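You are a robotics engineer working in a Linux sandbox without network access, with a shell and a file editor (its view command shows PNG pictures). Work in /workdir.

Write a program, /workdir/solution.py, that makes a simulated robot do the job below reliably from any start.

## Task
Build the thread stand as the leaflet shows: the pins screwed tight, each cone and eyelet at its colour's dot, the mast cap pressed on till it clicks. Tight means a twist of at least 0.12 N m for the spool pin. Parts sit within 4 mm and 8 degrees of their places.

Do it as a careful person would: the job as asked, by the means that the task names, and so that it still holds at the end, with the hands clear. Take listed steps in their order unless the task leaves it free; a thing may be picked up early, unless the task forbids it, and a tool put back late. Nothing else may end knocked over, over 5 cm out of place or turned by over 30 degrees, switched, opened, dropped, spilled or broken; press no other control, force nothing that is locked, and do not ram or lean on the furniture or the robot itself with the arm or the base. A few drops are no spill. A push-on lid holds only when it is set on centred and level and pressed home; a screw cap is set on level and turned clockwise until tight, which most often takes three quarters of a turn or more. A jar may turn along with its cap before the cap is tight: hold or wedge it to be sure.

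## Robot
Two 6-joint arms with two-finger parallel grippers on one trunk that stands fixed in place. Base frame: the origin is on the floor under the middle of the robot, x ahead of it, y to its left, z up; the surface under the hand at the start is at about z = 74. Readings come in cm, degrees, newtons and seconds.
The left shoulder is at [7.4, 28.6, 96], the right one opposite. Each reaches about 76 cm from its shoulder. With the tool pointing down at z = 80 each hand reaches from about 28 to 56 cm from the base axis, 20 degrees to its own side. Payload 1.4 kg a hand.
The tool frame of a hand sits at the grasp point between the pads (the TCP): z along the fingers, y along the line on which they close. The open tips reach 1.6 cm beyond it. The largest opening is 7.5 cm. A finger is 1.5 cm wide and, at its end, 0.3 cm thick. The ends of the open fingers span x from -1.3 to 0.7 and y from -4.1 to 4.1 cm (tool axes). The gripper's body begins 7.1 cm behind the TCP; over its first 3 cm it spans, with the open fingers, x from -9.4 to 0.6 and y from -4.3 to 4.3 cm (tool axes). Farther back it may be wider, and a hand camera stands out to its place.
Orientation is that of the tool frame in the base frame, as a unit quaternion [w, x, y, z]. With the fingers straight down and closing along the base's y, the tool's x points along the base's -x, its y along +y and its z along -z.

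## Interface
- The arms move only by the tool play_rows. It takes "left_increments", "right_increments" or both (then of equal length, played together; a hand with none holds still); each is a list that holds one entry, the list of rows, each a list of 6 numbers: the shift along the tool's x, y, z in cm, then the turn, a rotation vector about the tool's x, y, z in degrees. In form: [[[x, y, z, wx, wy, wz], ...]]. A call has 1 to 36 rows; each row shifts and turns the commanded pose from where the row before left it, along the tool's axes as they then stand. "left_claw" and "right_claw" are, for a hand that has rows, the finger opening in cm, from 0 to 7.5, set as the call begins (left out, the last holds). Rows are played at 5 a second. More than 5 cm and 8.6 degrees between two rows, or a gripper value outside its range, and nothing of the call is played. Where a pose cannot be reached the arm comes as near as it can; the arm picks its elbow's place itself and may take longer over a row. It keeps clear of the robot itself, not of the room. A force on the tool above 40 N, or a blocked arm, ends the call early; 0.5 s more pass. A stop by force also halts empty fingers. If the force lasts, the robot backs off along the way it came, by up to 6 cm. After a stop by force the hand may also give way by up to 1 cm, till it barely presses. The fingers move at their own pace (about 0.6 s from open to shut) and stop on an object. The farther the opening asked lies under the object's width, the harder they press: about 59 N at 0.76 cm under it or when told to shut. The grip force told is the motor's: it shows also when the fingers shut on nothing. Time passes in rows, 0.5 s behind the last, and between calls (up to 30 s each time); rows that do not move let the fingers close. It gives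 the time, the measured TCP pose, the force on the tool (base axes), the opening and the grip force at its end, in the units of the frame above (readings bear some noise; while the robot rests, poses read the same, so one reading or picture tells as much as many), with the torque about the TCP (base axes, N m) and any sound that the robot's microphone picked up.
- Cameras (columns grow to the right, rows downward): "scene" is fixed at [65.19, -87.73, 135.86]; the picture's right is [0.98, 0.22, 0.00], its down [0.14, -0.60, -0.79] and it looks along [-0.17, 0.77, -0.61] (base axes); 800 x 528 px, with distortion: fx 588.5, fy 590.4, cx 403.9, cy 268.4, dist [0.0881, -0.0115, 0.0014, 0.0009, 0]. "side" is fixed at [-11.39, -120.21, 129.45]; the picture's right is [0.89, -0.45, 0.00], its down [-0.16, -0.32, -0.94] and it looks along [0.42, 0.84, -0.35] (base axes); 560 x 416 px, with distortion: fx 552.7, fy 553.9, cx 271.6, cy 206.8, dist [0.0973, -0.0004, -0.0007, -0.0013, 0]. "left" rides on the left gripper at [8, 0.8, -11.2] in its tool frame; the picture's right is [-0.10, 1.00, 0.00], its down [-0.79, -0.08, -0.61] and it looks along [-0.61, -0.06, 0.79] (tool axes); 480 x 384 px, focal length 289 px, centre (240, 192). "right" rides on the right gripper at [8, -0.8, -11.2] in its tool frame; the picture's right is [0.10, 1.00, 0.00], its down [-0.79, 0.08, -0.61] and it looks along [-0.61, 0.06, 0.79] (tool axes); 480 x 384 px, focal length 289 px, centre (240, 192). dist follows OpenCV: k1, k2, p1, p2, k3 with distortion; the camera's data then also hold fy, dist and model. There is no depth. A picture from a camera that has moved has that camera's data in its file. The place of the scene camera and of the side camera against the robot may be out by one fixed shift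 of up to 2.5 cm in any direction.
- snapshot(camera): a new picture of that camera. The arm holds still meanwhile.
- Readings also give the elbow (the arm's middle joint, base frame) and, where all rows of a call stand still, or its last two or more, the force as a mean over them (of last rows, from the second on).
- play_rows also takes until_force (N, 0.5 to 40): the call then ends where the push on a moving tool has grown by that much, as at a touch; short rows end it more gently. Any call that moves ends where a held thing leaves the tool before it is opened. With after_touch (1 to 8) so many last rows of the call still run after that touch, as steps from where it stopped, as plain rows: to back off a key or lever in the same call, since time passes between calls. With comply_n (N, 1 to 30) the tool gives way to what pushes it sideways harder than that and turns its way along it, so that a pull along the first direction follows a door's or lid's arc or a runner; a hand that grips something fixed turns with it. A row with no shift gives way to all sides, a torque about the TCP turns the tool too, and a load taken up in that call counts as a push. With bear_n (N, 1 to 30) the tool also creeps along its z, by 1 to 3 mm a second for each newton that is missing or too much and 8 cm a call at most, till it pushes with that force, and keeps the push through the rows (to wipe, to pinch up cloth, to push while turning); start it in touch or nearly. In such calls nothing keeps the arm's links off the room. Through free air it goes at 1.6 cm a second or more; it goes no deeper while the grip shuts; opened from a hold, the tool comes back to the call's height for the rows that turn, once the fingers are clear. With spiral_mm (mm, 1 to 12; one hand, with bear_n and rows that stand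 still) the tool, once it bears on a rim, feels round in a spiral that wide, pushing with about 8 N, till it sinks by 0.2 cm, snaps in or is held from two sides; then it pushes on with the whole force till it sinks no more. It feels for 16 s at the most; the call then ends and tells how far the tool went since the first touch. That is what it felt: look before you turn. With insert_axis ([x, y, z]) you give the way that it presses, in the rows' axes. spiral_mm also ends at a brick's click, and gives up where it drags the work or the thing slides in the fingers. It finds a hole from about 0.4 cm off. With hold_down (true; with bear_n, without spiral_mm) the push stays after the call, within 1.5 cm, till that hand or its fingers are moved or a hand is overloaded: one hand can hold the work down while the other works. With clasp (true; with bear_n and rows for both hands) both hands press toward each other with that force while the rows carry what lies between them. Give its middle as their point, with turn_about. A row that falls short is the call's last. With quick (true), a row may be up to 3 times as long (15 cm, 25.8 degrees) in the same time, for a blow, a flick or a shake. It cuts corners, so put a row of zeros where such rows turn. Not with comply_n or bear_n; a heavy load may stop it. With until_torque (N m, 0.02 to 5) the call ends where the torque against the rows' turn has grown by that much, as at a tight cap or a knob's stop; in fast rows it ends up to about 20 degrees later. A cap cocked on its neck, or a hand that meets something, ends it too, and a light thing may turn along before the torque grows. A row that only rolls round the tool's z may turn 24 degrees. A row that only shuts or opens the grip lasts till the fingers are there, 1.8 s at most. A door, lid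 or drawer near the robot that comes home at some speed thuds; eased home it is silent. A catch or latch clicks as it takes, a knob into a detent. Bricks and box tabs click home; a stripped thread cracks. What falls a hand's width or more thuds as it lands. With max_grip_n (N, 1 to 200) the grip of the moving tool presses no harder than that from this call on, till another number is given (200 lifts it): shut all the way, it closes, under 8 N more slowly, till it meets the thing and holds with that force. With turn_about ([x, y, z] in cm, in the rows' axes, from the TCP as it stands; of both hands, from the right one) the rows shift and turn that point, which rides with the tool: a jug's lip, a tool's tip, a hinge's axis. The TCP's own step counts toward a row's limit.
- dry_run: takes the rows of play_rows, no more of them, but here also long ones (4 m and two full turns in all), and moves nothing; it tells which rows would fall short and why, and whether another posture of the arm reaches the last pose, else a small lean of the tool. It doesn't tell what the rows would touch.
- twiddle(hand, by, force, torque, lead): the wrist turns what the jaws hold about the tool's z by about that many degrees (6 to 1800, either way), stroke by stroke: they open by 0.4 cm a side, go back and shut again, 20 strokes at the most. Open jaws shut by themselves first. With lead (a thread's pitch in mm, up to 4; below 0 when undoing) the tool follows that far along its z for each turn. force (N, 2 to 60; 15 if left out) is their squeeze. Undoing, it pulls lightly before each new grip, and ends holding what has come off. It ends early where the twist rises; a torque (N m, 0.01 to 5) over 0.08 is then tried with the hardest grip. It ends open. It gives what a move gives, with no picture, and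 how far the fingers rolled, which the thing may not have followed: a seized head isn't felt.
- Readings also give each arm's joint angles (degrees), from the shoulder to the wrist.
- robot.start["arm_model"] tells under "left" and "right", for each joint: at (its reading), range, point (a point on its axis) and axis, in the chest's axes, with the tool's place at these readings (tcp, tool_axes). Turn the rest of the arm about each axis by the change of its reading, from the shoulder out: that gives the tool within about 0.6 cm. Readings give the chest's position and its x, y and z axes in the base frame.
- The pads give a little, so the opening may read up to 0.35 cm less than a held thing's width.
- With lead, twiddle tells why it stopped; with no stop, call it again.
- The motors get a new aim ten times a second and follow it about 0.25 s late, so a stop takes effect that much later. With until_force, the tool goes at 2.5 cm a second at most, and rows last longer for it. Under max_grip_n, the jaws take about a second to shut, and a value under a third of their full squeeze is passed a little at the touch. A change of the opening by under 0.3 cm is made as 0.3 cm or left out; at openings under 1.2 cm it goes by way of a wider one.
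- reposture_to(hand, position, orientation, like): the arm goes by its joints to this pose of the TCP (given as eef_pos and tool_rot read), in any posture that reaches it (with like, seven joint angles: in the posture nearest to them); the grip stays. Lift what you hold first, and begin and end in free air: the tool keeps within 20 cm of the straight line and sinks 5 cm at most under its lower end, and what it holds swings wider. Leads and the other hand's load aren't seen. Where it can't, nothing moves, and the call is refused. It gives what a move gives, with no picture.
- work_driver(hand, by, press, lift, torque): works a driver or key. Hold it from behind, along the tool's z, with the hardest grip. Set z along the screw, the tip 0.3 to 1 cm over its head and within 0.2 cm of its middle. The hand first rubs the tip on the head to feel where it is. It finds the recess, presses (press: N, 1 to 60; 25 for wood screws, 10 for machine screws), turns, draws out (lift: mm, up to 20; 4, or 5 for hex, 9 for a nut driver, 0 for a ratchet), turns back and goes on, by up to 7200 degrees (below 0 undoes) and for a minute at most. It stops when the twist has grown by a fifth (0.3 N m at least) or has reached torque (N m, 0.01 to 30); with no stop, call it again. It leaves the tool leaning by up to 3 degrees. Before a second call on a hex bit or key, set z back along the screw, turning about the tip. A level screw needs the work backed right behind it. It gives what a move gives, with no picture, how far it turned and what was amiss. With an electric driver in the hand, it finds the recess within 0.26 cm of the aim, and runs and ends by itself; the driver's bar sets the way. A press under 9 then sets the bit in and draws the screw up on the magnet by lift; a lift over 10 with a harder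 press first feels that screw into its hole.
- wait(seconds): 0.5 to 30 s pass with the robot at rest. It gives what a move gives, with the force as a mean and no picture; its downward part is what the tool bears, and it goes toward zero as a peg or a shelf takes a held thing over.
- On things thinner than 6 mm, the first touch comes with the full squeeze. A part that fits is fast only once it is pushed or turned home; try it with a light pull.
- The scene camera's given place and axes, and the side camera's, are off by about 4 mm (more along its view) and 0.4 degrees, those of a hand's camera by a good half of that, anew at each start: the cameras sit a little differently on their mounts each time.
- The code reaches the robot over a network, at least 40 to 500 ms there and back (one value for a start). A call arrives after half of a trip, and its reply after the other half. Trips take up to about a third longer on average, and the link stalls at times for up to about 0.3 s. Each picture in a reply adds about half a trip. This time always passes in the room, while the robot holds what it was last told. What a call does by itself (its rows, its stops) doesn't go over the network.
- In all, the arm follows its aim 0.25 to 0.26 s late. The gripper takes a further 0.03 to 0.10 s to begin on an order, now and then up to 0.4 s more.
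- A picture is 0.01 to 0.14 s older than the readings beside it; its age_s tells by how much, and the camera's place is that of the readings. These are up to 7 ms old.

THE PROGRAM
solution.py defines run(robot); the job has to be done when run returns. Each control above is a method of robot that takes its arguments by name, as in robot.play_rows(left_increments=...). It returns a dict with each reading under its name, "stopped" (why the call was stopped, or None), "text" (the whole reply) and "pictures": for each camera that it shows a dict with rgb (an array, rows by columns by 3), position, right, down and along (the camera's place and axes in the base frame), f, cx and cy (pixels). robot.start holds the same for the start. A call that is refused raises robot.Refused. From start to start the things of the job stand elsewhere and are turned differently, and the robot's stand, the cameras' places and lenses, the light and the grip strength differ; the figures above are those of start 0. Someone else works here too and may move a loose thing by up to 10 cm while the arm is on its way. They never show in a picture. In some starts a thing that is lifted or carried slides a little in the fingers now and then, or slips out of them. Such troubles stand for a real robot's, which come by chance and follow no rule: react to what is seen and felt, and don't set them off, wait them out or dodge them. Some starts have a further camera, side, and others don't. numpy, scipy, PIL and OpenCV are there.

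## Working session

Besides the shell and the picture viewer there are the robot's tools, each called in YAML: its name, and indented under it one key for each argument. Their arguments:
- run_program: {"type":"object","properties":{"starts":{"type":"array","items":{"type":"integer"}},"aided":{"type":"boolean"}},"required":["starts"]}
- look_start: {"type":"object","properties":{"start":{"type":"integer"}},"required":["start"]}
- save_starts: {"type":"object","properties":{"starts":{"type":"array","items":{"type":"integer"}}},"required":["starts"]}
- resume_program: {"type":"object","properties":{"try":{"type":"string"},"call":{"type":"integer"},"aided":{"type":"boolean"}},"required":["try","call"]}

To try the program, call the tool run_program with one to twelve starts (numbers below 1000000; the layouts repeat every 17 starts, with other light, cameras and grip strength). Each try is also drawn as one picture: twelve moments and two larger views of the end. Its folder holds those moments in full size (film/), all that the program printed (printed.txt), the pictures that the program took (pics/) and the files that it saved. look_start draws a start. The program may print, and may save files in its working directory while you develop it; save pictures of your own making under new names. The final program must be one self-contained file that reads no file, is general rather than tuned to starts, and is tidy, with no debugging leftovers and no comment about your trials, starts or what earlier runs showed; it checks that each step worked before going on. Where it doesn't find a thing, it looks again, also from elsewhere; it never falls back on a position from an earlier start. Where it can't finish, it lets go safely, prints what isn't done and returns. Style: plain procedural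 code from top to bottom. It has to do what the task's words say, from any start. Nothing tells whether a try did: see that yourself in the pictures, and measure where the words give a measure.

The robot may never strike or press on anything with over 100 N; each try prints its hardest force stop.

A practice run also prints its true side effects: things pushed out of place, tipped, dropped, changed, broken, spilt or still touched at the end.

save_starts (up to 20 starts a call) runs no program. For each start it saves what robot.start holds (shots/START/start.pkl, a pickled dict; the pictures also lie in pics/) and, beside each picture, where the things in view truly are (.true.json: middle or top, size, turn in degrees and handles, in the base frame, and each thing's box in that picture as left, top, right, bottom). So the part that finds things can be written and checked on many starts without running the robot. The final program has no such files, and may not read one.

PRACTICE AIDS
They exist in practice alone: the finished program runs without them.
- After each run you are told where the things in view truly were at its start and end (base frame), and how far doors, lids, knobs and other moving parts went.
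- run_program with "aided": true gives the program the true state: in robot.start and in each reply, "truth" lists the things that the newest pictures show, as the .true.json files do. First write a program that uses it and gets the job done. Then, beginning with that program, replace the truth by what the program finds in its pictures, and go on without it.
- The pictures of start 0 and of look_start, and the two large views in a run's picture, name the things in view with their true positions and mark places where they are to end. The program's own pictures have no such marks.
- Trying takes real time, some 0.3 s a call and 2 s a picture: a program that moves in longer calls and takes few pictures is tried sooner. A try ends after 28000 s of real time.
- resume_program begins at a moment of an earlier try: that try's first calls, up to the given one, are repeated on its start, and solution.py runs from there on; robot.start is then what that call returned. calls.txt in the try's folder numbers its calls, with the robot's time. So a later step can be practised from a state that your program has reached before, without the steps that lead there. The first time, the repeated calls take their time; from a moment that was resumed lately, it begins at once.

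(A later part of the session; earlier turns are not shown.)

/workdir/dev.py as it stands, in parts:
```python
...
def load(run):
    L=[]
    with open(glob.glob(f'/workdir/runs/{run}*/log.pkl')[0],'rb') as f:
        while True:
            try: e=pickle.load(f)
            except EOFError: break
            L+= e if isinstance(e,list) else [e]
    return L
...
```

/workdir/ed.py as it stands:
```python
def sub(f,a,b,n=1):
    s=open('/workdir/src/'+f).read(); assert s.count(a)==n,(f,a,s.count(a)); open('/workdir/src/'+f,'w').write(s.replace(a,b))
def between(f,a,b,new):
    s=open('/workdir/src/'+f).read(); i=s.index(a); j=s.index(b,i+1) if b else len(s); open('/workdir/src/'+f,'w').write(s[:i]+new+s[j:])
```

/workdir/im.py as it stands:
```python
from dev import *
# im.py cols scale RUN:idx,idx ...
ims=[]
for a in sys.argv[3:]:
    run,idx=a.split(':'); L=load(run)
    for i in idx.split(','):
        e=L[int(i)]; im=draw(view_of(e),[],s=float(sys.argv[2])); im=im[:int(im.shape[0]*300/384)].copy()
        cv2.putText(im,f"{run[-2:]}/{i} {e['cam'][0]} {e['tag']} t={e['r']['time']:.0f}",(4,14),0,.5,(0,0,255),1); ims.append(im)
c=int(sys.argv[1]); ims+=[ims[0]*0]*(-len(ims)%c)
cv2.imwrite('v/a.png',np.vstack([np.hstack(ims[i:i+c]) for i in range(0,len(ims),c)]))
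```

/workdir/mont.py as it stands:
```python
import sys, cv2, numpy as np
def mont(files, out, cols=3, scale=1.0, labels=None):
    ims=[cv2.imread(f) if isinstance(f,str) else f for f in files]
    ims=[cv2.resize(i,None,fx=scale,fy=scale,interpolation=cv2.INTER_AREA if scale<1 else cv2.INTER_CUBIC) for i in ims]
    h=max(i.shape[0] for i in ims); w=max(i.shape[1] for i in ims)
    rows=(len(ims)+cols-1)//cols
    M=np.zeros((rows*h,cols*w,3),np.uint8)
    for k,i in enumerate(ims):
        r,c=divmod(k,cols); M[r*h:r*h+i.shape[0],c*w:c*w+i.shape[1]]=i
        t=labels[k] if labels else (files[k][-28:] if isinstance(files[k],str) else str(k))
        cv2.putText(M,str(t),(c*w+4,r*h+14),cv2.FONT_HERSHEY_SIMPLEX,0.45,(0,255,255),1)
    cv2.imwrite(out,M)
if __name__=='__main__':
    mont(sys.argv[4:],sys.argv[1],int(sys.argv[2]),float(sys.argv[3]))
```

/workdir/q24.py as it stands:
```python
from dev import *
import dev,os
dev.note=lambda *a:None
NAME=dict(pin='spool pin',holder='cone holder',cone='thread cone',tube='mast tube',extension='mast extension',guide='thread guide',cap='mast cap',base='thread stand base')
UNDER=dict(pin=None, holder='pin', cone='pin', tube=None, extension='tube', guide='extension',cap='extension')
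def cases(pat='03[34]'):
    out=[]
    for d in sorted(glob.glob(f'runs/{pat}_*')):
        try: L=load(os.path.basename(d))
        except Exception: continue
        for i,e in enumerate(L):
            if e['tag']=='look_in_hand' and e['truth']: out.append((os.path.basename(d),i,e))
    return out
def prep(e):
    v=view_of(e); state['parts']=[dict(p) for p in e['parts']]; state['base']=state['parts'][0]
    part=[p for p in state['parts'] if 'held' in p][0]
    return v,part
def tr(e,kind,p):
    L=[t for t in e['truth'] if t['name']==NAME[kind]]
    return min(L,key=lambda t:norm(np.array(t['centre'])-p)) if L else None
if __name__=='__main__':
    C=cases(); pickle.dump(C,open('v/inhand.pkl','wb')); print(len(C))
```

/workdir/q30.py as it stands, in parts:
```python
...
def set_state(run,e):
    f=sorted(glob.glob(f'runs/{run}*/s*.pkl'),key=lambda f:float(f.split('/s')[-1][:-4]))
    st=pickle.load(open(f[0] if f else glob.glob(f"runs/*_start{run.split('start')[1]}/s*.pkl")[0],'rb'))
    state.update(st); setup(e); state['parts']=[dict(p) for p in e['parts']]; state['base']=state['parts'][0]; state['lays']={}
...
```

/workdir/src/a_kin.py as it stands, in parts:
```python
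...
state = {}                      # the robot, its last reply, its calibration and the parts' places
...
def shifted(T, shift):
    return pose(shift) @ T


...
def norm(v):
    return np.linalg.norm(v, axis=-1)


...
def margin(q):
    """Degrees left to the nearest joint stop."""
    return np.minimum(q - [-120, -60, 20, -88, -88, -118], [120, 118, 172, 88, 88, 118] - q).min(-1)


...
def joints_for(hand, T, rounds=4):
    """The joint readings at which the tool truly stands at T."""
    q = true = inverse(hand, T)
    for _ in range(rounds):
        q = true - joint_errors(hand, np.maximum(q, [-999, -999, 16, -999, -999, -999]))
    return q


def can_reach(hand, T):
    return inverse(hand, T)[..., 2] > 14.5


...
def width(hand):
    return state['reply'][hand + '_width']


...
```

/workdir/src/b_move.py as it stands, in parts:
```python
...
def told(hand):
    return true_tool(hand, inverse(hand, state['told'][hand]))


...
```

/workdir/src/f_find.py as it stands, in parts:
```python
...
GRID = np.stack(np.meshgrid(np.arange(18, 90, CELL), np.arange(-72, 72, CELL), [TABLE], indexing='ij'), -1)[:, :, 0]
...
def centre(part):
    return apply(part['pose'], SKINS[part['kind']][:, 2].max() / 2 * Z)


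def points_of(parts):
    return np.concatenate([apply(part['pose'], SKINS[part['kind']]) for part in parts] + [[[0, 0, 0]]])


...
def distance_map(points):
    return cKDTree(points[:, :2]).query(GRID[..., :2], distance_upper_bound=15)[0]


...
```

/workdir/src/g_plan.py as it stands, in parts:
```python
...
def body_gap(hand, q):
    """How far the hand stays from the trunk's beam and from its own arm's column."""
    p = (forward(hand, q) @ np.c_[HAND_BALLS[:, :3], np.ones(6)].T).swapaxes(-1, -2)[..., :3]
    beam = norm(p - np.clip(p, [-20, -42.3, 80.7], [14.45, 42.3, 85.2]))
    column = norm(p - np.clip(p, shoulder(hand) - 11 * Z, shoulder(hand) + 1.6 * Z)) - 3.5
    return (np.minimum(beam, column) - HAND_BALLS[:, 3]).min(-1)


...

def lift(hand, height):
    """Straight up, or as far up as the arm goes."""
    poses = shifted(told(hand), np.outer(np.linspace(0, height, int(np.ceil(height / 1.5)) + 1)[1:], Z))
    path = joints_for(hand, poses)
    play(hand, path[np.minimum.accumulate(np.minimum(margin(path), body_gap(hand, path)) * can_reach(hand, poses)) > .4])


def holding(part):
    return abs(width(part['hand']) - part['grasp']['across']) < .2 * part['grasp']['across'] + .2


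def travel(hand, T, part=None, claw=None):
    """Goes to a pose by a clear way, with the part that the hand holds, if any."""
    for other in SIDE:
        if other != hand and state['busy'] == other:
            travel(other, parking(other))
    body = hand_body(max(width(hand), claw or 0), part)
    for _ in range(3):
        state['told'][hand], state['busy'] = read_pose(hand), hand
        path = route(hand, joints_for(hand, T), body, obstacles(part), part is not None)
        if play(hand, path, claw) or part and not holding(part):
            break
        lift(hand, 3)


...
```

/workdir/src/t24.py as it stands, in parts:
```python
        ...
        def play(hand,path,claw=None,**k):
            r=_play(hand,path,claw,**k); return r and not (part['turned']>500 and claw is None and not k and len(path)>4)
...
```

```bash
cd /workdir; cat src/f_find.py
```

```text
# ---------------------------------------------------------------- finding things

PAINTS = dict(yellow=(46, 8, .5), green=(120, 30, .2), red=(3, 11, .4), blue=(221, 20, .3),
              orange=(25, 7, .58))
# Places along, across and over a lying pin's axis: on its rod, tip and nut, then beside, ahead of and behind it.
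STEEL_PROBES = [(np.linspace(2, 6.5, 8), [0], .15), ([7, 7.4, 7.8], [0], .1), ([.2, .7, 1.2], [-.5, 0, .5], .95),
                ([3.5, 5, 6.5, 7.8], [-.9, .9], 0), ([8.7, 9.1, 9.6], [0], 0), ([-.6, -1.1], [-.5, 0, .5], 1)]
CELL = .5
GRID = np.stack(np.meshgrid(np.arange(18, 90, CELL), np.arange(-72, 72, CELL), [TABLE], indexing='ij'), -1)[:, :, 0]
WITHIN_REACH = np.minimum(*(norm(GRID[..., :2] - shoulder(hand)[:2]) for hand in SIDE)) < 77


def paint(view, name):
    """How much each pixel looks like a colour, from 0 to 1."""
    if name not in view:
        hue, vivid, light = cv2.split(cv2.cvtColor(cv2.blur(view['rgb'], (2, 2)).astype(np.float32),
                                                   cv2.COLOR_RGB2HSV))
        if name in PAINTS:
            middle, spread, least = PAINTS[name]
            likeness = np.exp(-.5 * (wrap(hue - middle) / spread) ** 2) * np.clip((vivid - least) / .15, 0, 1)
        elif name == 'white':
            likeness = np.clip((.32 - vivid) / .12, 0, 1) * np.clip((light - 70) / 40, 0, 1)
        else:
            likeness = np.clip((125 - light) / 35, 0, 1) * np.clip((.45 - vivid) / .15, 0, 1)
        view[name] = likeness * ~view['mask']
    return view[name]


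def sample(view, image, points):
    """An image's values at a table of places, 0 outside the picture."""
    uv = pixel(view, apply(inv(view['eye']), points)).astype(np.float32)
    return cv2.remap(np.asarray(image, np.float32), uv, None, cv2.INTER_LINEAR)


def in_sight(view, points):
    return sample(view, ~view['mask'], points)


def best_row(maps, slack):
    """The score and the pose of the best row of yellow, green, red and blue spots in maps of the table."""
    size = 2 * int(slack / CELL) + 1
    maps = [cv2.blur(cv2.dilate(m, np.ones((size, size))), (3, 3)) for m in maps]
    best = 0, np.eye(4)
    for yaw in range(0, 360, 3):
        steps = np.round(np.outer(STUDS[:, 0], rot(Z, yaw)[:2, 0]) / CELL).astype(int)
        score = sum(np.roll(m, -step, (0, 1)) for m, step in zip(maps, steps))
        if score.max() > best[0]:
            best = score.max(), upright(*GRID.reshape(-1, 3)[score.argmax(), :2], yaw)
    return best


def find_base(views):
    """A rough pose of the base from its dots, in pictures of an arm that is not yet calibrated."""
    found = []
    for view in views:
        on_plate = np.clip(4 * cv2.blur(paint(view, 'dark'), (25, 25)) - 1, 0, 1)
        score, row = best_row([sample(view, paint(view, c) * on_plate, GRID + 1.6 * Z) for c in COLOURS], 1)
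        found.append((score, view, row @ pose(5 * Y)))
    for _, view, base in sorted(found, key=lambda f: -f[0])[:6]:
        sighting = measure_base(view, base, 3)
        if sighting[1] > .65:
            return base, (view, sighting)


def best_views(views, p, count):
    """The nearest views that show a place."""
    around = [p + [[0, 0, 0], [3, 0, 0], [-3, 0, 0], [0, 3, 0], [0, -3, 0]]]
    rated = [(in_sight(v, around).mean() / norm(v['eye'][:3, 3] - p), i) for i, v in enumerate(views)]
    return [views[i] for worth, i in sorted(rated, reverse=True)[:count] if worth > .008]


def greyness(view):
    """How much less warm than its surroundings each pixel is. Steel shows so on the table; shadows don't."""
    if 'grey' not in view:
        light = cv2.GaussianBlur(view['rgb'].astype(np.float32), (0, 0), 1.1) + 8
        warmth = np.log(light[..., 0] / light[..., 2])
        around = (cv2.medianBlur(np.clip(128 + 120 * warmth, 0, 255).astype(np.uint8), 91) - 127.5) / 120
        view['grey'] = np.clip((around - warmth - .02) / .12, 0, 1) * ~view['mask']
    return view['grey']


def on_steel(view, T, shifts):
    """For shifts of a lying pin's pose, how far rod and nut are grey and the table round them is not."""
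    grey, seen = [], []
    for along, across, up in STEEL_PROBES:
        places = shifts[:, None] + [apply(T, z * Z) + y * np.cross(T[:3, 2], Z) + up * Z for z in along for y in across]
        grey.append(sample(view, greyness(view), places).mean(1))
        seen.append(in_sight(view, places).mean(1))
    rod, tip, nut, beside, ahead, behind = grey
    return (np.sqrt(np.maximum(.55 * rod + .45 * tip - .7 * beside - .55 * ahead, 0) * np.maximum(nut - .7 * behind, 0)),
            np.sqrt(seen[0] * seen[2]))


def on_edges(view, shape, T, shifts):
    """For shifts of a pose, how much of the outline lies on edges and how much is in sight.

    Each is told for the whole outline and for its rims, which a mere straight edge doesn't match.
    """
    points, tangents, _ = contour(shape, apply(inv(T), view['eye'][:3, 3]), .35)
    C = inv(view['eye']) @ T
    a, b = (pixel(view, apply(C, points + .01 * tangents)) - pixel(view, apply(C, points))).T
    across = np.c_[b * b - a * a, -2 * a * b] / (a * a + b * b + 1e-12)[:, None]
    weights = np.c_[np.ones(len(points)), (abs(tangents[:, 2]) < .5) + 1e-6]
    weights /= weights.sum(0)
    places = apply(T, points) + shifts[:, None]
    measures = np.array([(sample(view, edge_directions(view), places) * across).sum(2), in_sight(view, places)]) @ weights
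    if shape is PIN and T[2, 2] < .5 and T[2, 3] < TABLE + 2:
        measures = measures * [.4, 0] + np.array(on_steel(view, T, shifts))[..., None] * [.6, 1]
    return measures


def rating(measures):
    hits, seen = np.sum(measures, 0)
    whole, rims = np.maximum(hits / (seen + .12 * len(measures)), 0).T
    return np.sqrt(whole * (.75 * rims + .25 * whole))


def scan(views, shape, rests, allowed, level=0.0):
    """The poses on the allowed cells at which a shape's outline lies best on edges, the best first."""
    found = []
    cells = np.argwhere(allowed)
    patches = (cells - cells.min(0, initial=999)) // 24
    for patch in np.unique(patches, axis=0):
        places = GRID[tuple(cells[(patches == patch).all(1)].T)] + level * Z
        middle = places.mean(0)
        seeing = best_views(views, middle, 4)
        for rest in rests if seeing else []:
            score = rating([on_edges(v, shape, shifted(rest, middle), places - middle) for v in seeing])
            for _ in range(3):
                found.append((score.max(), shifted(rest, places[score.argmax()])))
                score = score * (norm(places - places[score.argmax()]) > 3)
    return [T for _, T in sorted(found, key=lambda f: -f[0])]


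def locate(views, shape, guess, spread, search=0.0, reaches=(6, 4, 2.5, 1.5)):
    """A part's pose and match; spread is how far it may lie from the guess along and about the base's axes.

    With search, level shifts of up to that length and turns about the vertical are tried first.
    """
    def moved(T, x):
        return pose(T[:3, 3]) @ twist(x) @ pose(-T[:3, 3]) @ T

    if search:
        steps = np.linspace(-search, search, 29)
        shifts = np.array([(x, y, 0) for x in steps for y in steps if np.hypot(x, y) <= search])
        turned = [moved(guess, np.r_[np.zeros(5), a]) for a in np.linspace(-2, 2, 9 if spread[5] else 1) * spread[5]]
        scores = np.array([rating([on_edges(v, shape, T, shifts) for v in views]) for T in turned])
        turn, shift = np.unravel_index(np.argmax(scores * (1 - .15 * (norm(shifts) / search) ** 2)), scores.shape)
        guess = shifted(turned[turn], shifts[shift])
    x, match, _ = fit([(v, shape, lambda x, C=inv(v['eye']): C @ moved(guess, x)) for v in views],
                      np.maximum(spread, 1e-3), 0, reaches)
    return moved(guess, x), match


def painted(views, kind, T, name):
    """How much of a part has a colour."""
    inside = [apply(T, SKINS[kind] * [.6, .6, .9])]
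    return (sum(sample(v, paint(v, name), inside).mean() for v in views)
            / (sum(in_sight(v, inside).mean() for v in views) + .01))


def likeness(views, kind, T):
    """How well the views show a part of this kind at a pose, from 0 to about 0.7."""
    shifts = (GRID[:5, :5].reshape(-1, 3) - GRID[2, 2]) * .3
    measures = [on_edges(v, SHAPES[kind], T, shifts) for v in views]
    measures = sorted((m[:, m[0].sum(1).argmax()] for m in measures), key=lambda m: -m[0].sum())
    score = rating(measures[:max(2, len(views) - 2)])
    if kind in LOOKS:
        score *= min(1, .4 + max(painted(views, kind, T, name) for name in LOOKS[kind]))
    return score


def right_way_round(views, T):
    """How well the views agree that a cap at this pose has its dark hole at the one end and none at the other."""
    ring = rot(Z, np.array(ROUND))[:, :, 0]
    agreement = 1
    for view in views:
        eye = apply(inv(T), view['eye'][:3, 3]) - .9 * Z
        if abs(eye[2]) > .45 * norm(eye):
            middle, round_it = sample(view, view['rgb'][..., 0], [apply(T, r * ring + 1.8 * (eye[2] > 0) * Z) for r in (.1, .58)])
            hole = np.clip((.92 - middle.mean() / (np.median(round_it) + 1)) / .15, 0, 1)
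            agreement *= 1 - .3 * abs(hole - (eye[2] < 0))
    return agreement


def resting(kind, tilt, yaw):
    """A part's pose on a surface through the origin, with its middle above the origin."""
    R = rot(Z, yaw) @ rot(X, tilt)
    corners = np.concatenate([np.r_[s['lo'], s['hi']] for s in SHAPES[kind]])
    T = pose(R=R) @ pose(-corners[:, 2].max() / 2 * Z)
    return shifted(T, -apply(T, corners)[:, 2].min() * Z)


def rests_of(kind, ways):
    """The poses in which a part may rest, for the likeliest so many ways of lying."""
    return [resting(kind, tilt, yaw) for tilt in TILTS[kind][:ways]
            for yaw in (ROUND if tilt % 180 or SPINS[kind] != ROUND else [0])]


def centre(part):
    return apply(part['pose'], SKINS[part['kind']][:, 2].max() / 2 * Z)


def points_of(parts):
    return np.concatenate([apply(part['pose'], SKINS[part['kind']]) for part in parts] + [[[0, 0, 0]]])


def apart(part, others):
    """The distances in plan from a part's points to the nearest of the others."""
    return cKDTree(points_of(others)[:, :2]).query(points_of([part])[:-1, :2])[0]


def distance_map(points):
    return cKDTree(points[:, :2]).query(GRID[..., :2], distance_upper_bound=15)[0]


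def bare_table(views, seed):
    """The cells of the table on which nothing lies: they show no edges and join up with the seed's cells."""
    spots = GRID + .7 * Z
    edges = []
    for view in views:
        seen = (in_sight(view, spots) > .99) & (norm(spots - view['eye'][:3, 3]) < 62)
        strength = cv2.dilate(np.maximum(norm(edge_directions(view)), view['mask']), np.ones((3, 3)))
        edges.append(np.where(seen, sample(view, strength, spots), 9))
    edges = np.sort(edges, 0)
    low = np.take_along_axis(edges, (edges < 9).sum(0, keepdims=True) // 4, 0)[0]
    regions = cv2.connectedComponents((low < .2).astype(np.uint8), connectivity=4)[1]
    return regions == 1 + np.bincount(regions[seed], minlength=2)[1:].argmax()


def candidates(views, kind, rests, allowed, count, level=0.0):
    """Parts of a kind that the views may show, the likeliest first, each with its score."""
    found = []
    for T in scan(views, SHAPES[kind], rests, allowed, level):
        part = dict(kind=kind, pose=T)
        if len(found) < count and all(norm(centre(part) - centre(p)) > 1.5
                                      or abs(p['pose'] - T)[:3, :3].max() > .6 for p in found):
            found.append(part)
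    for part in found:
        seeing = best_views(views, centre(part), 6)
        if seeing:
            part['pose'] = locate(seeing[:4], SHAPES[kind], part['pose'], [.5, .5, 0, 0, 0, 8], reaches=(5, 4, 3, 2))[0]
        part['score'] = likeness(seeing, kind, part['pose']) if seeing else 0
    return sorted(found, key=lambda part: -part['score'])


def find_guide(views, allowed):
    spots = GRID + .6 * Z
    seen = sum(in_sight(v, spots) for v in views)
    _, row = best_row([sum(sample(v, paint(v, c), spots) for v in views) * allowed / (seen + .3) for c in COLOURS], .5)
    seeing = best_views(views, row[:3, 3], 6)
    T = locate(seeing, GUIDE, row @ pose(1.04 * Y), [1, 1, 0, 0, 0, 3], search=1.5)[0]
    return [dict(kind='guide', pose=T, score=likeness(seeing, 'guide', T))] if seeing else []


def find_rack(views, allowed):
    """The rack with the mast's two pieces in it, sought round each dark upright thing."""
    found = []
    for part in candidates(views, 'extension', [upright(0, 0, a, .78) for a in (0, 60, 120)], allowed, 4)[:2]:
        rests = [upright(0, 0, a, 0) @ pose(-3.2 * X) for a in ROUND]
        found += candidates(views, 'full_rack', rests, norm(GRID - part['pose'][:3, 3]) < 1.8, 3)
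    return sorted(found, key=lambda part: -part['score'])


def spanned(cells):
    outline = cv2.convexHull(np.argwhere(cells)[:, ::-1].astype(np.int32))
    return cv2.fillConvexPoly(np.zeros(cells.shape, np.uint8), outline, 1) > 0


def standing_free(part, others, bare):
    """How surely a small part lies on the table with bare top round it, from 0 to 1."""
    away, top = distance_map(points_of([part])), spanned(bare)
    ring = (abs(away - 2.5) < .7) & top & (distance_map(points_of(others)) > 2)
    covered = (top & ~bare)[away < .6].sum() / ((away < .6).sum() + 1)
    far = min(norm(centre(part)[:2] - shoulder(hand)[:2]) for hand in SIDE) > 60
    return min(1, 1.25 * bare[ring].sum() / (ring.sum() + 10)) * covered * (.7 if far else 1)


def find_parts(views, base):
    """The loose parts that the views show, each kind in the number that the leaflet names at most."""
    bare = state['bare'] = bare_table(views, abs(distance_map(points_of([base])) - 4) < 2)
    on_table = cv2.blur(bare.astype(np.float32), (29, 29))
    parts = [base]
    for kind, count in dict(guide=1, cone=4, holder=4, cap=1, full_rack=1, pin=4).items():
        allowed = (distance_map(points_of(parts)) > .9) & (on_table > (0 if kind == 'cone' else .08)) & WITHIN_REACH
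        if kind == 'guide':
            found = find_guide(views, allowed)
        elif kind == 'full_rack':
            found = find_rack(views, allowed)
        elif kind == 'pin':
            _, blobs, sizes, _ = cv2.connectedComponentsWithStats(
                (allowed & spanned(bare) & ~bare & (on_table > .4)).astype(np.uint8))
            found = [part for k in np.flatnonzero(sizes[:, 4] > 15)[1:]
                     for part in candidates(views, kind, rests_of(kind, 2), blobs == k, min(5 + sizes[k, 4] // 20, 14))]
            for part in found:
                part['score'] *= standing_free(part, parts, bare)
            found.sort(key=lambda part: -part['score'])
        else:
            found = candidates(views, kind, rests_of(kind, 1), allowed, 10)
        for part in found:
            if count and part['score'] > .17 and np.mean(apart(part, parts) < .7) < .15:
                parts.append(part)
                count -= 1
    return parts
```

```bash
cd /workdir; python3 - <<'E'
from ed import *
between('g_plan.py','def lift(hand, height):','def holding(part):','''def lift(hand, height):
    """Goes up; where the arm can't go straight up, it slants in the plane between its fingers."""
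    T, path = told(hand), []
    for up in np.linspace(0, height, int(np.ceil(height / 1.5)) + 1)[1:]:
        slants = np.array(sorted(np.linspace(-1, 1, 21), key=abs))
        poses = shifted(T, up * (Z + np.outer(slants, np.cross(T[:3, 1], Z))))
        postures = joints_for(hand, poses)
        room = np.minimum(margin(postures) - 2, body_gap(hand, postures)) * can_reach(hand, poses)
        if room.max() < .4:
            break
        path.append(postures[np.argmax(room >= .4)])
    play(hand, path)


''')
sub('g_plan.py','''        if play(hand, path, claw) or part and not holding(part):
''','''        away = len(path) // 2 * (claw == 0 and width(hand) > .5)          # fingers shut only when well away
        if play(hand, path[:away]) and play(hand, path[away:], claw) or part and not holding(part):
''')
E
sed -n 120,175p runs/038_start57/notes.txt | cut -c1-150; python3 - <<'E'
from q30 import *
L=load('038_start57'); print(len(L))
e=L[-1]
for p in e['parts']: print(p['kind'],centre(p).round(1),p['pose'][2,2].round(1),round(p.get('score',0),2),'seat' in p)
E
```

```text
 target [-0.05 -0.17  0.01] 0.85 [-0.05 -0.17  0.  ] 0.85
 on [-0.04  0.07  0.46] F=[6 2 4] M=[0.04, 0.07, 0.02] w=2.11 g=33
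 turn [-0.05 -0.04  0.4 ] F=[-12  -3   3] M=[0.12, -0.17, -0.02] w=2.11 g=33
 pull [-0.04 -0.01  0.88] F=[  9   2 -15] M=[0.03, -0.01, 0.02] w=2.11 g=32
 felt 2125.50 [-0.05 -0.07  0.  ] [8, 13, 11, 10, 7, 6, 7, 8, 6, 7, 11, 7, 10, 7, 3, 8, 7, 7, 9, 7, 6, 8, 1, 8, 9, 8, 11, 4, 9, 5, 6, 8, 9, 8, 4, 7, 3
 sits [ 0.19 -0.08 -0.04  0.11] 0.88 [0.   0.02 0.01] 0.68
DONE pin t=1508.5 real=1785 None
move 0.79 True [43. 44. 76.] [54.  5. 77.] 25
   [67 reach_down t=1517]
take holder left 1 [-0.03 -0.28  0.01  0.    0.  ] 0.88 0.59
 down [ 0.21  0.01 -0.03] F=[1 1 2] M=[-0.03, 0.0, -0.02] w=5.3 g=0
   [68 look_in_hand t=1530]
 held [ 0.01  0.13 -0.02 -0.22 -0.04 -0.1 ] 0.91
 target [-0.16 -0.    0.04] 0.87 [-0.15 -0.01  0.05] 0.77
 sits [ 0.01 -0.15  0.09  0.31] 0.88 [ 0.02 -0.01 -0.  ] 0.85
DONE holder t=1550.9 real=1825 None
move 1.27 True [56. 38. 76.] [54. -3. 77.] 35
   [70 reach_down t=1557]
take holder left 1 [-0.03 -0.15 -0.01 -0.   -0.  ] 0.89 0.56
 down [-0.09 -0.05 -0.05] F=[3 0 1] M=[-0.02, 0.09, -0.08] w=5.34 g=0
   [71 look_in_hand t=1570]
 held [-0.08  0.12 -0.11 -0.4  -0.24 -0.18] 0.88
 target [-0.09 -0.01 -0.05] 0.86 [-0.06 -0.02 -0.04] 0.74
 sits [-0.   -0.1   0.06  0.35] 0.89 [-0.   -0.    0.01] 0.85
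DONE holder t=1591.3 real=1862 None
move 2.16 True [58. 27. 76.] [ 54. -11.  77.] 45
   [73 reach_down t=1597]
take holder left 1 [ 0.19 -0.04 -0.   -0.    0.  ] 0.08 0.03
spot holder [([60.8, 30.0, 76.1], -0.3, 0.11), ([59.5, 30.6, 76.1], -0.3, 0.1), ([60.8, 31.8, 76.2], 1.0, 0.1)]
spot holder [([60.8, 31.8, 76.2], 1.0, 0.1), ([62.0, 30.6, 76.1], -0.3, 0.08), ([28.4, 1.9, 76.1], -0.3, 0.07)]
spot holder [([60.9, 30.1, 76.1], -0.3, 0.16), ([60.8, 31.8, 76.2], 1.0, 0.1), ([59.9, 31.1, 76.1], -0.3, 0.08)]
spot holder [([78.4, 25.1, 76.2], 1.0, 0.49), ([78.6, 23.5, 76.1], -0.3, 0.3), ([78.6, 26.5, 76.1], -0.3, 0.28)]
move 30.39 True [78. 25. 76.] [ 54. -11.  77.] 60
   [111 reach_down t=1750]
take holder left 2 [ 0.15 -0.12  0.02 -0.   -0.  ] 0.48 0.36
 down [-0.19 -0.18  0.08] F=[-15   2   3] M=[0.0, -0.03, 0.0] w=5.19 g=0
   [112 look_in_hand t=1766]
 held [ 0.33  0.07 -0.21 -0.75  0.54 -0.14] 0.90
 target [-0.12  0.13 -0.03] 0.86 [-0.12  0.14 -0.03] 0.82
 sits [ 0.15 -0.21 -0.01  0.14] 0.87 [0.   0.01 0.  ] 0.84
DONE holder t=1788.0 real=2037 None
spot holder [([60.0, 30.2, 76.1], -0.3, 0.11), ([59.0, 32.1, 76.1], -0.3, 0.11), ([60.8, 31.7, 76.2], 1.0, 0.1)]
spot holder [([61.6, 30.0, 76.1], -0.3, 0.14), ([60.8, 31.7, 76.2], 1.0, 0.1), ([28.4, 6.4, 76.1], -0.3, 0.08)]
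spot holder [([61.6, 30.4, 76.1], -0.3, 0.11), ([60.8, 31.8, 76.2], 1.0, 0.1), ([61.0, 32.0, 76.1], -0.3, 0.05)]
148
base [54.7 -7.  76.2] 1.0 0 True
guide [ 40.5 -11.4  74.7] 1.0 0.58 False
cone [ 53.4 -46.9  79.5] 1.0 0.58 False
cone [ 51.6 -29.8  79.5] 1.0 0.54 False
cone [ 59.1 -29.   79.5] 1.0 0.51 False
cone [ 69.6 -32.2  79.5] 1.0 0.32 False
holder [54.   5.  79.2] 1.0 0.54 True
holder [60.9 30.1 76.1] -0.3 0.51 False
holder [53.9 -3.  79.2] 1.0 0.49 True
holder [ 53.8 -11.   79.2] 1.0 0.47 True
cap [ 39.5 -45.   74.7] 1.0 0.71 False
rack [ 42.7 -35.5  75.5] 1.0 0.39 False
pin [54.   5.  79.5] 1.0 0.61 True
pin [ 53.8 -19.   79.5] 1.0 0.57 True
pin [ 53.8 -11.   79.5] 1.0 0.57 True
pin [53.9 -3.  79.5] 1.0 0.53 True
tube [ 42.  -32.3  81. ] 1.0 0 False
extension [ 43.3 -38.6  81.1] 1.0 0 False
```

```bash
cd /workdir; python3 im.py 3 1 038_start57:73,74,75; cat > p18.py <<'E'
from q30 import *
L=load('038_start57'); e=L[74]; set_state('038_start57',e)
im=np.zeros(GRID.shape[:2]+(3,),np.uint8); im[state['table']]=(90,90,90); im[state['bare']]=(180,180,180)
im[distance_map(points_of(state['parts']))<.4]=(0,160,0); im[distance_map(state['strange'])<.4]=(0,0,200)
im[norm(GRID[...,:2]-[60.8,31.7])<.7]=(255,0,0)
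im=cv2.resize(im[::-1,::-1],None,fx=3,fy=3,interpolation=0)
a=cv2.imread('v/a.png'); im=np.pad(im,((0,0),(0,a.shape[1]-im.shape[1]),(0,0)))
cv2.imwrite('v/a.png',np.vstack([a,im]))
E
python3 p18.py
```

```text
(no output)
```

View /workdir/v/a.png

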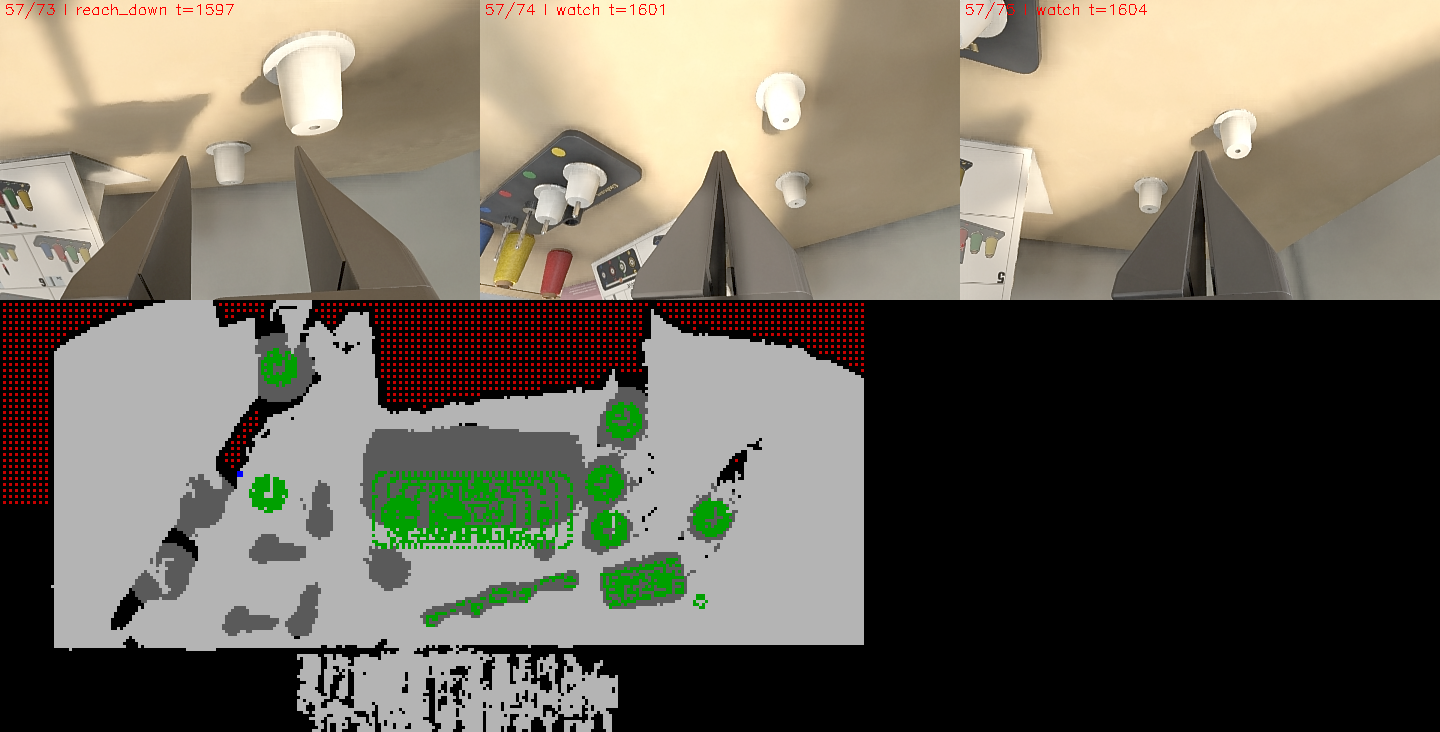

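```bash
cd /workdir; ls shots | head -30 | tr '\n' ' '; python3 - <<'E'
import json,glob,collections
for n in range(17):
    D={}
    for f in glob.glob(f'shots/{n}/**/*.true.json',recursive=True):
        j=json.load(open(f)); T=j if isinstance(j,list) else j.get('things',j)
        for t in T:
            if not any(k in t['name'] for k in ('pin','holder','cone','tube','extension','guide','cap','base','rack')):
                D[t['name']]=([round(x) for x in t.get('centre',t.get('top'))],[round(x) for x in t.get('size',[])])
    print(n,D)
E
```

```text
0 1 10 11 12 13 14 15 16 2 3 4 5 6 7 8 9 0 {}
1 {}
2 {}
3 {}
4 {}
5 {}
6 {}
7 {}
8 {}
9 {}
10 {}
11 {}
12 {}
13 {}
14 {}
15 {}
16 {}
```

```bash
cd /workdir; find shots/6 -type f | head; python3 - <<'E'
import json,glob
for f in glob.glob('/workdir/shots/6/**/*true*',recursive=True)[:1]:
    j=json.load(open(f)); T=j if isinstance(j,list) else j.get('things',j); print([t['name'] for t in T])
from dev import *
ims=[]
for n in range(17):
    f=glob.glob(f'shots/{n}/**/*scene*.png',recursive=True)[0]
    ims.append(cv2.resize(cv2.imread(f),(480,317)))
ims+=[ims[0]*0]*3
cv2.imwrite('v/a.png',np.vstack([np.hstack(ims[i:i+4]) for i in range(0,20,4)]))
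E
```

```text
shots/6/start.pkl
shots/6/pics/000_scene.png
shots/6/pics/000_left.json
shots/6/pics/000_left.png
shots/6/pics/000_side.true.json
shots/6/pics/000_scene.json
shots/6/pics/000_scene.true.json
shots/6/pics/000_right.true.json
shots/6/pics/000_right.png
shots/6/pics/000_left.true.json
['thread stand base', 'cone holder', 'thread cone', 'cone holder', 'thread cone', 'cone holder', 'thread cone', 'cone holder', 'thread cone', 'mast tube', 'mast extension', 'thread guide', 'spool pin', 'spool pin', 'spool pin', 'spool pin']
```

View /workdir/v/a.png

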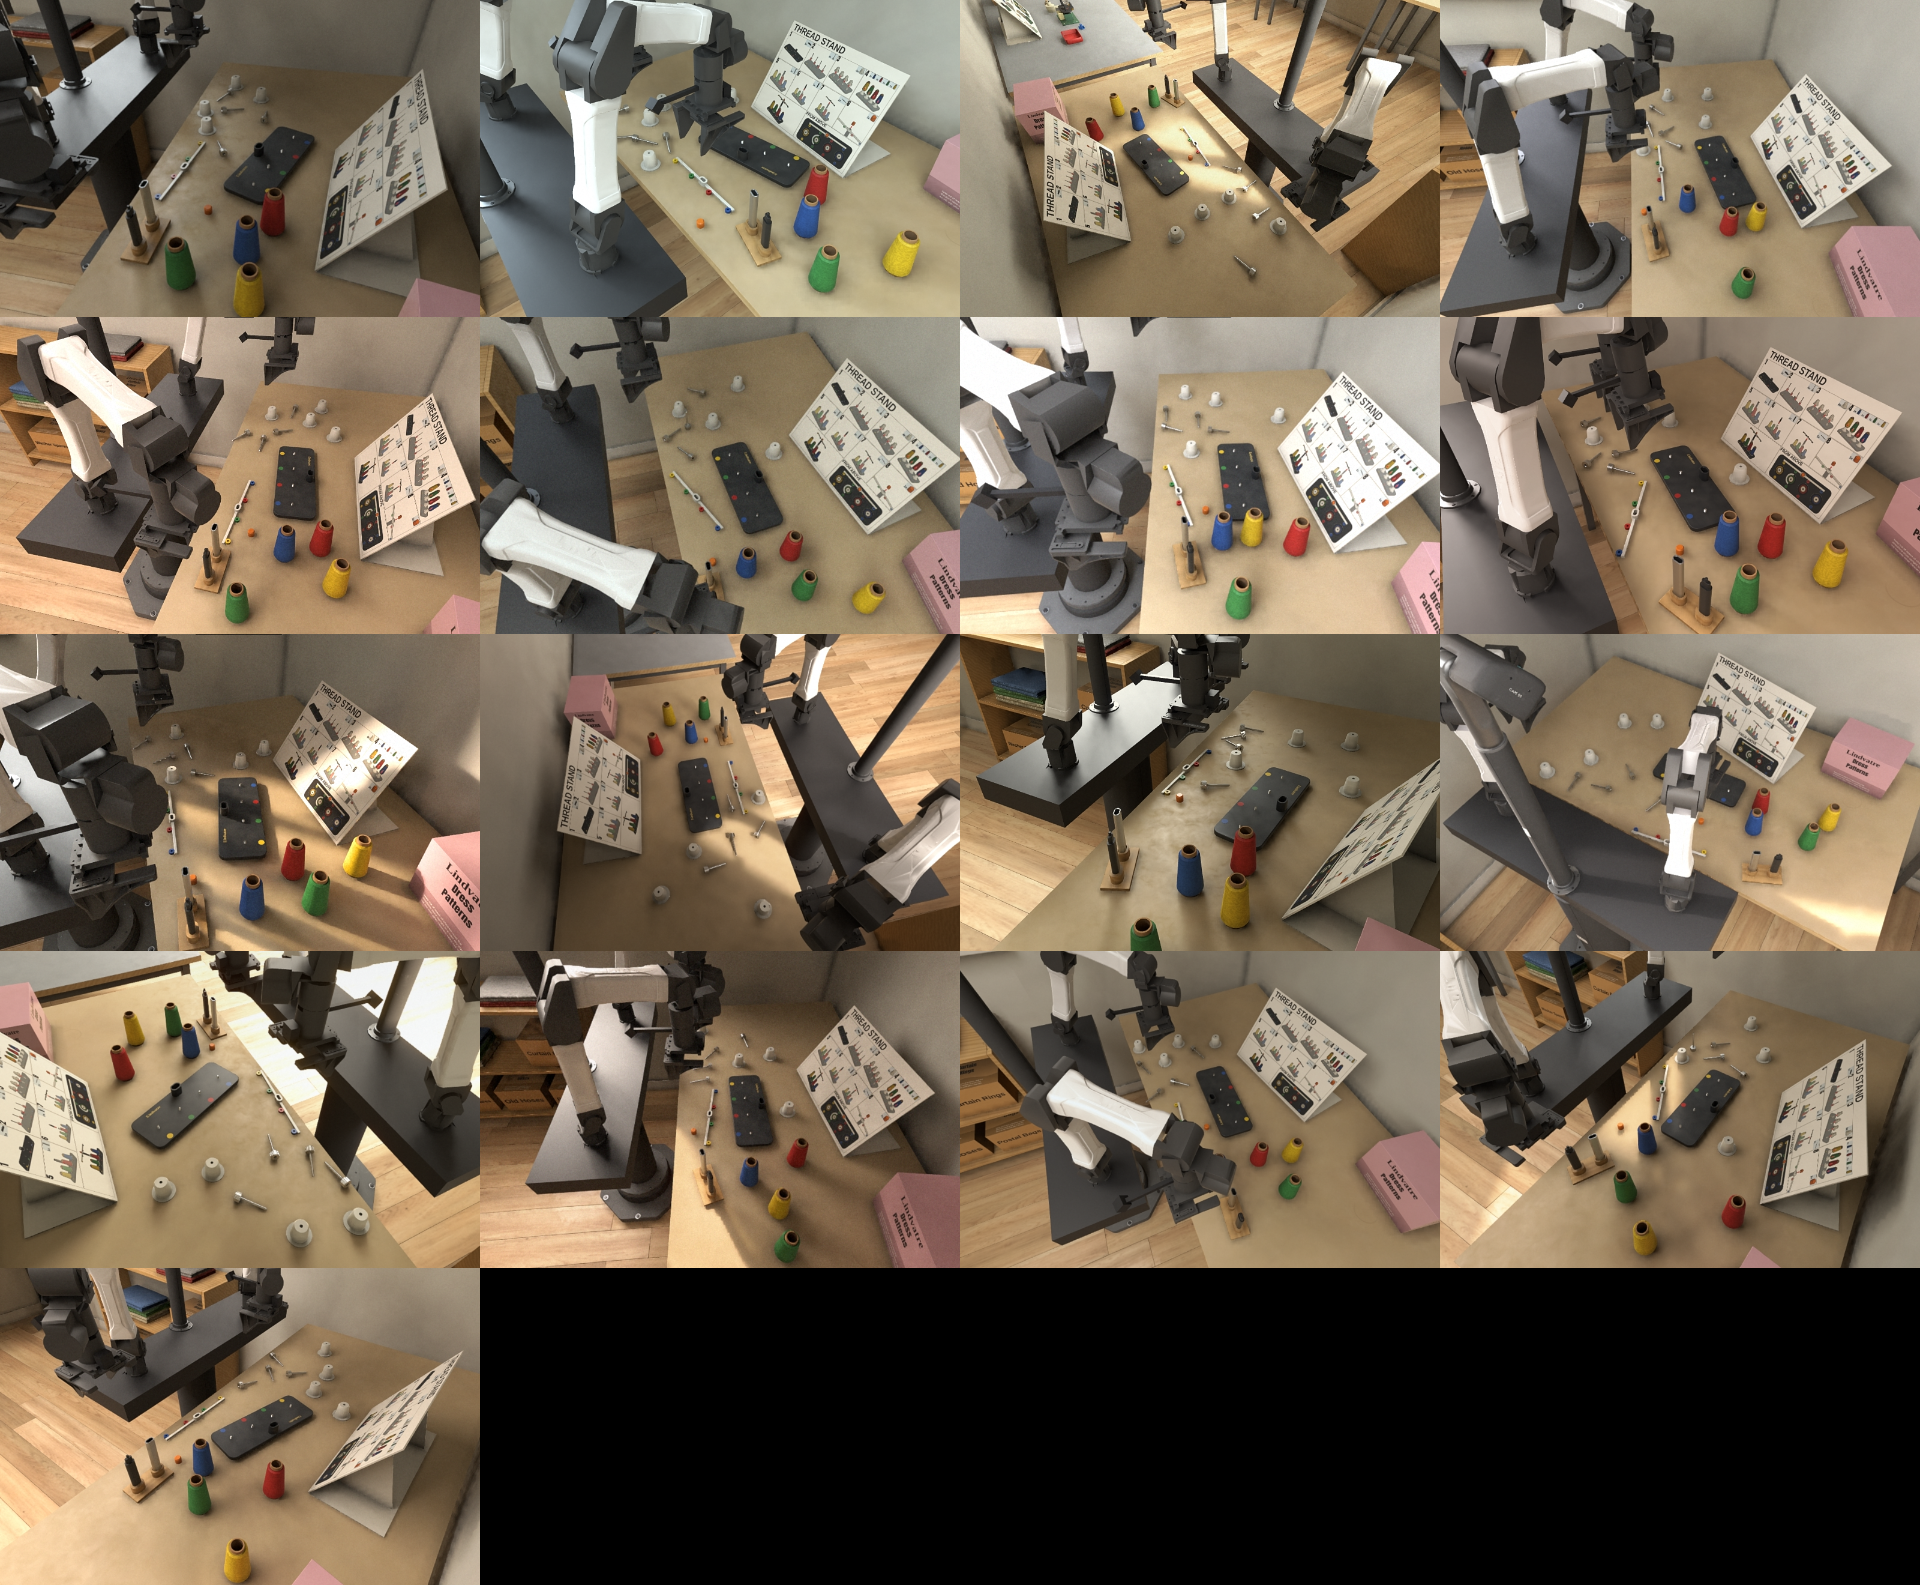

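```bash
cd /workdir; cat > p18.py <<'E'
from q30 import *
ims=[]
for d in sorted(glob.glob('runs/03[468]_*')):
    f=sorted(glob.glob(d+'/s*.pkl'),key=lambda f:float(f.split('/s')[-1][:-4]))
    state.update(pickle.load(open(f[0],'rb')))
    im=np.zeros(GRID.shape[:2]+(3,),np.uint8)
    closed=cv2.morphologyEx(state['table'].astype(np.uint8),cv2.MORPH_CLOSE,cv2.getStructuringElement(cv2.MORPH_ELLIPSE,(19,19)),borderValue=0)>0
    im[closed]=(200,120,0); im[state['table']]=(90,90,90); im[state['bare']]=(180,180,180)
    im[distance_map(points_of(state['parts']))<.4]=(0,160,0); im[distance_map(state['strange'])<.4]=(0,0,200)
    im=cv2.resize(im[::-1,::-1],None,fx=1.5,fy=1.5,interpolation=0); cv2.putText(im,d[-2:],(4,205),0,.6,(0,255,255),1); ims.append(im)
ims+=[ims[0]*0]*(-len(ims)%4)
cv2.imwrite('v/a.png',np.vstack([np.hstack(ims[i:i+4]) for i in range(0,len(ims),4)]))
E
python3 p18.py
```

```text
(no output)
```

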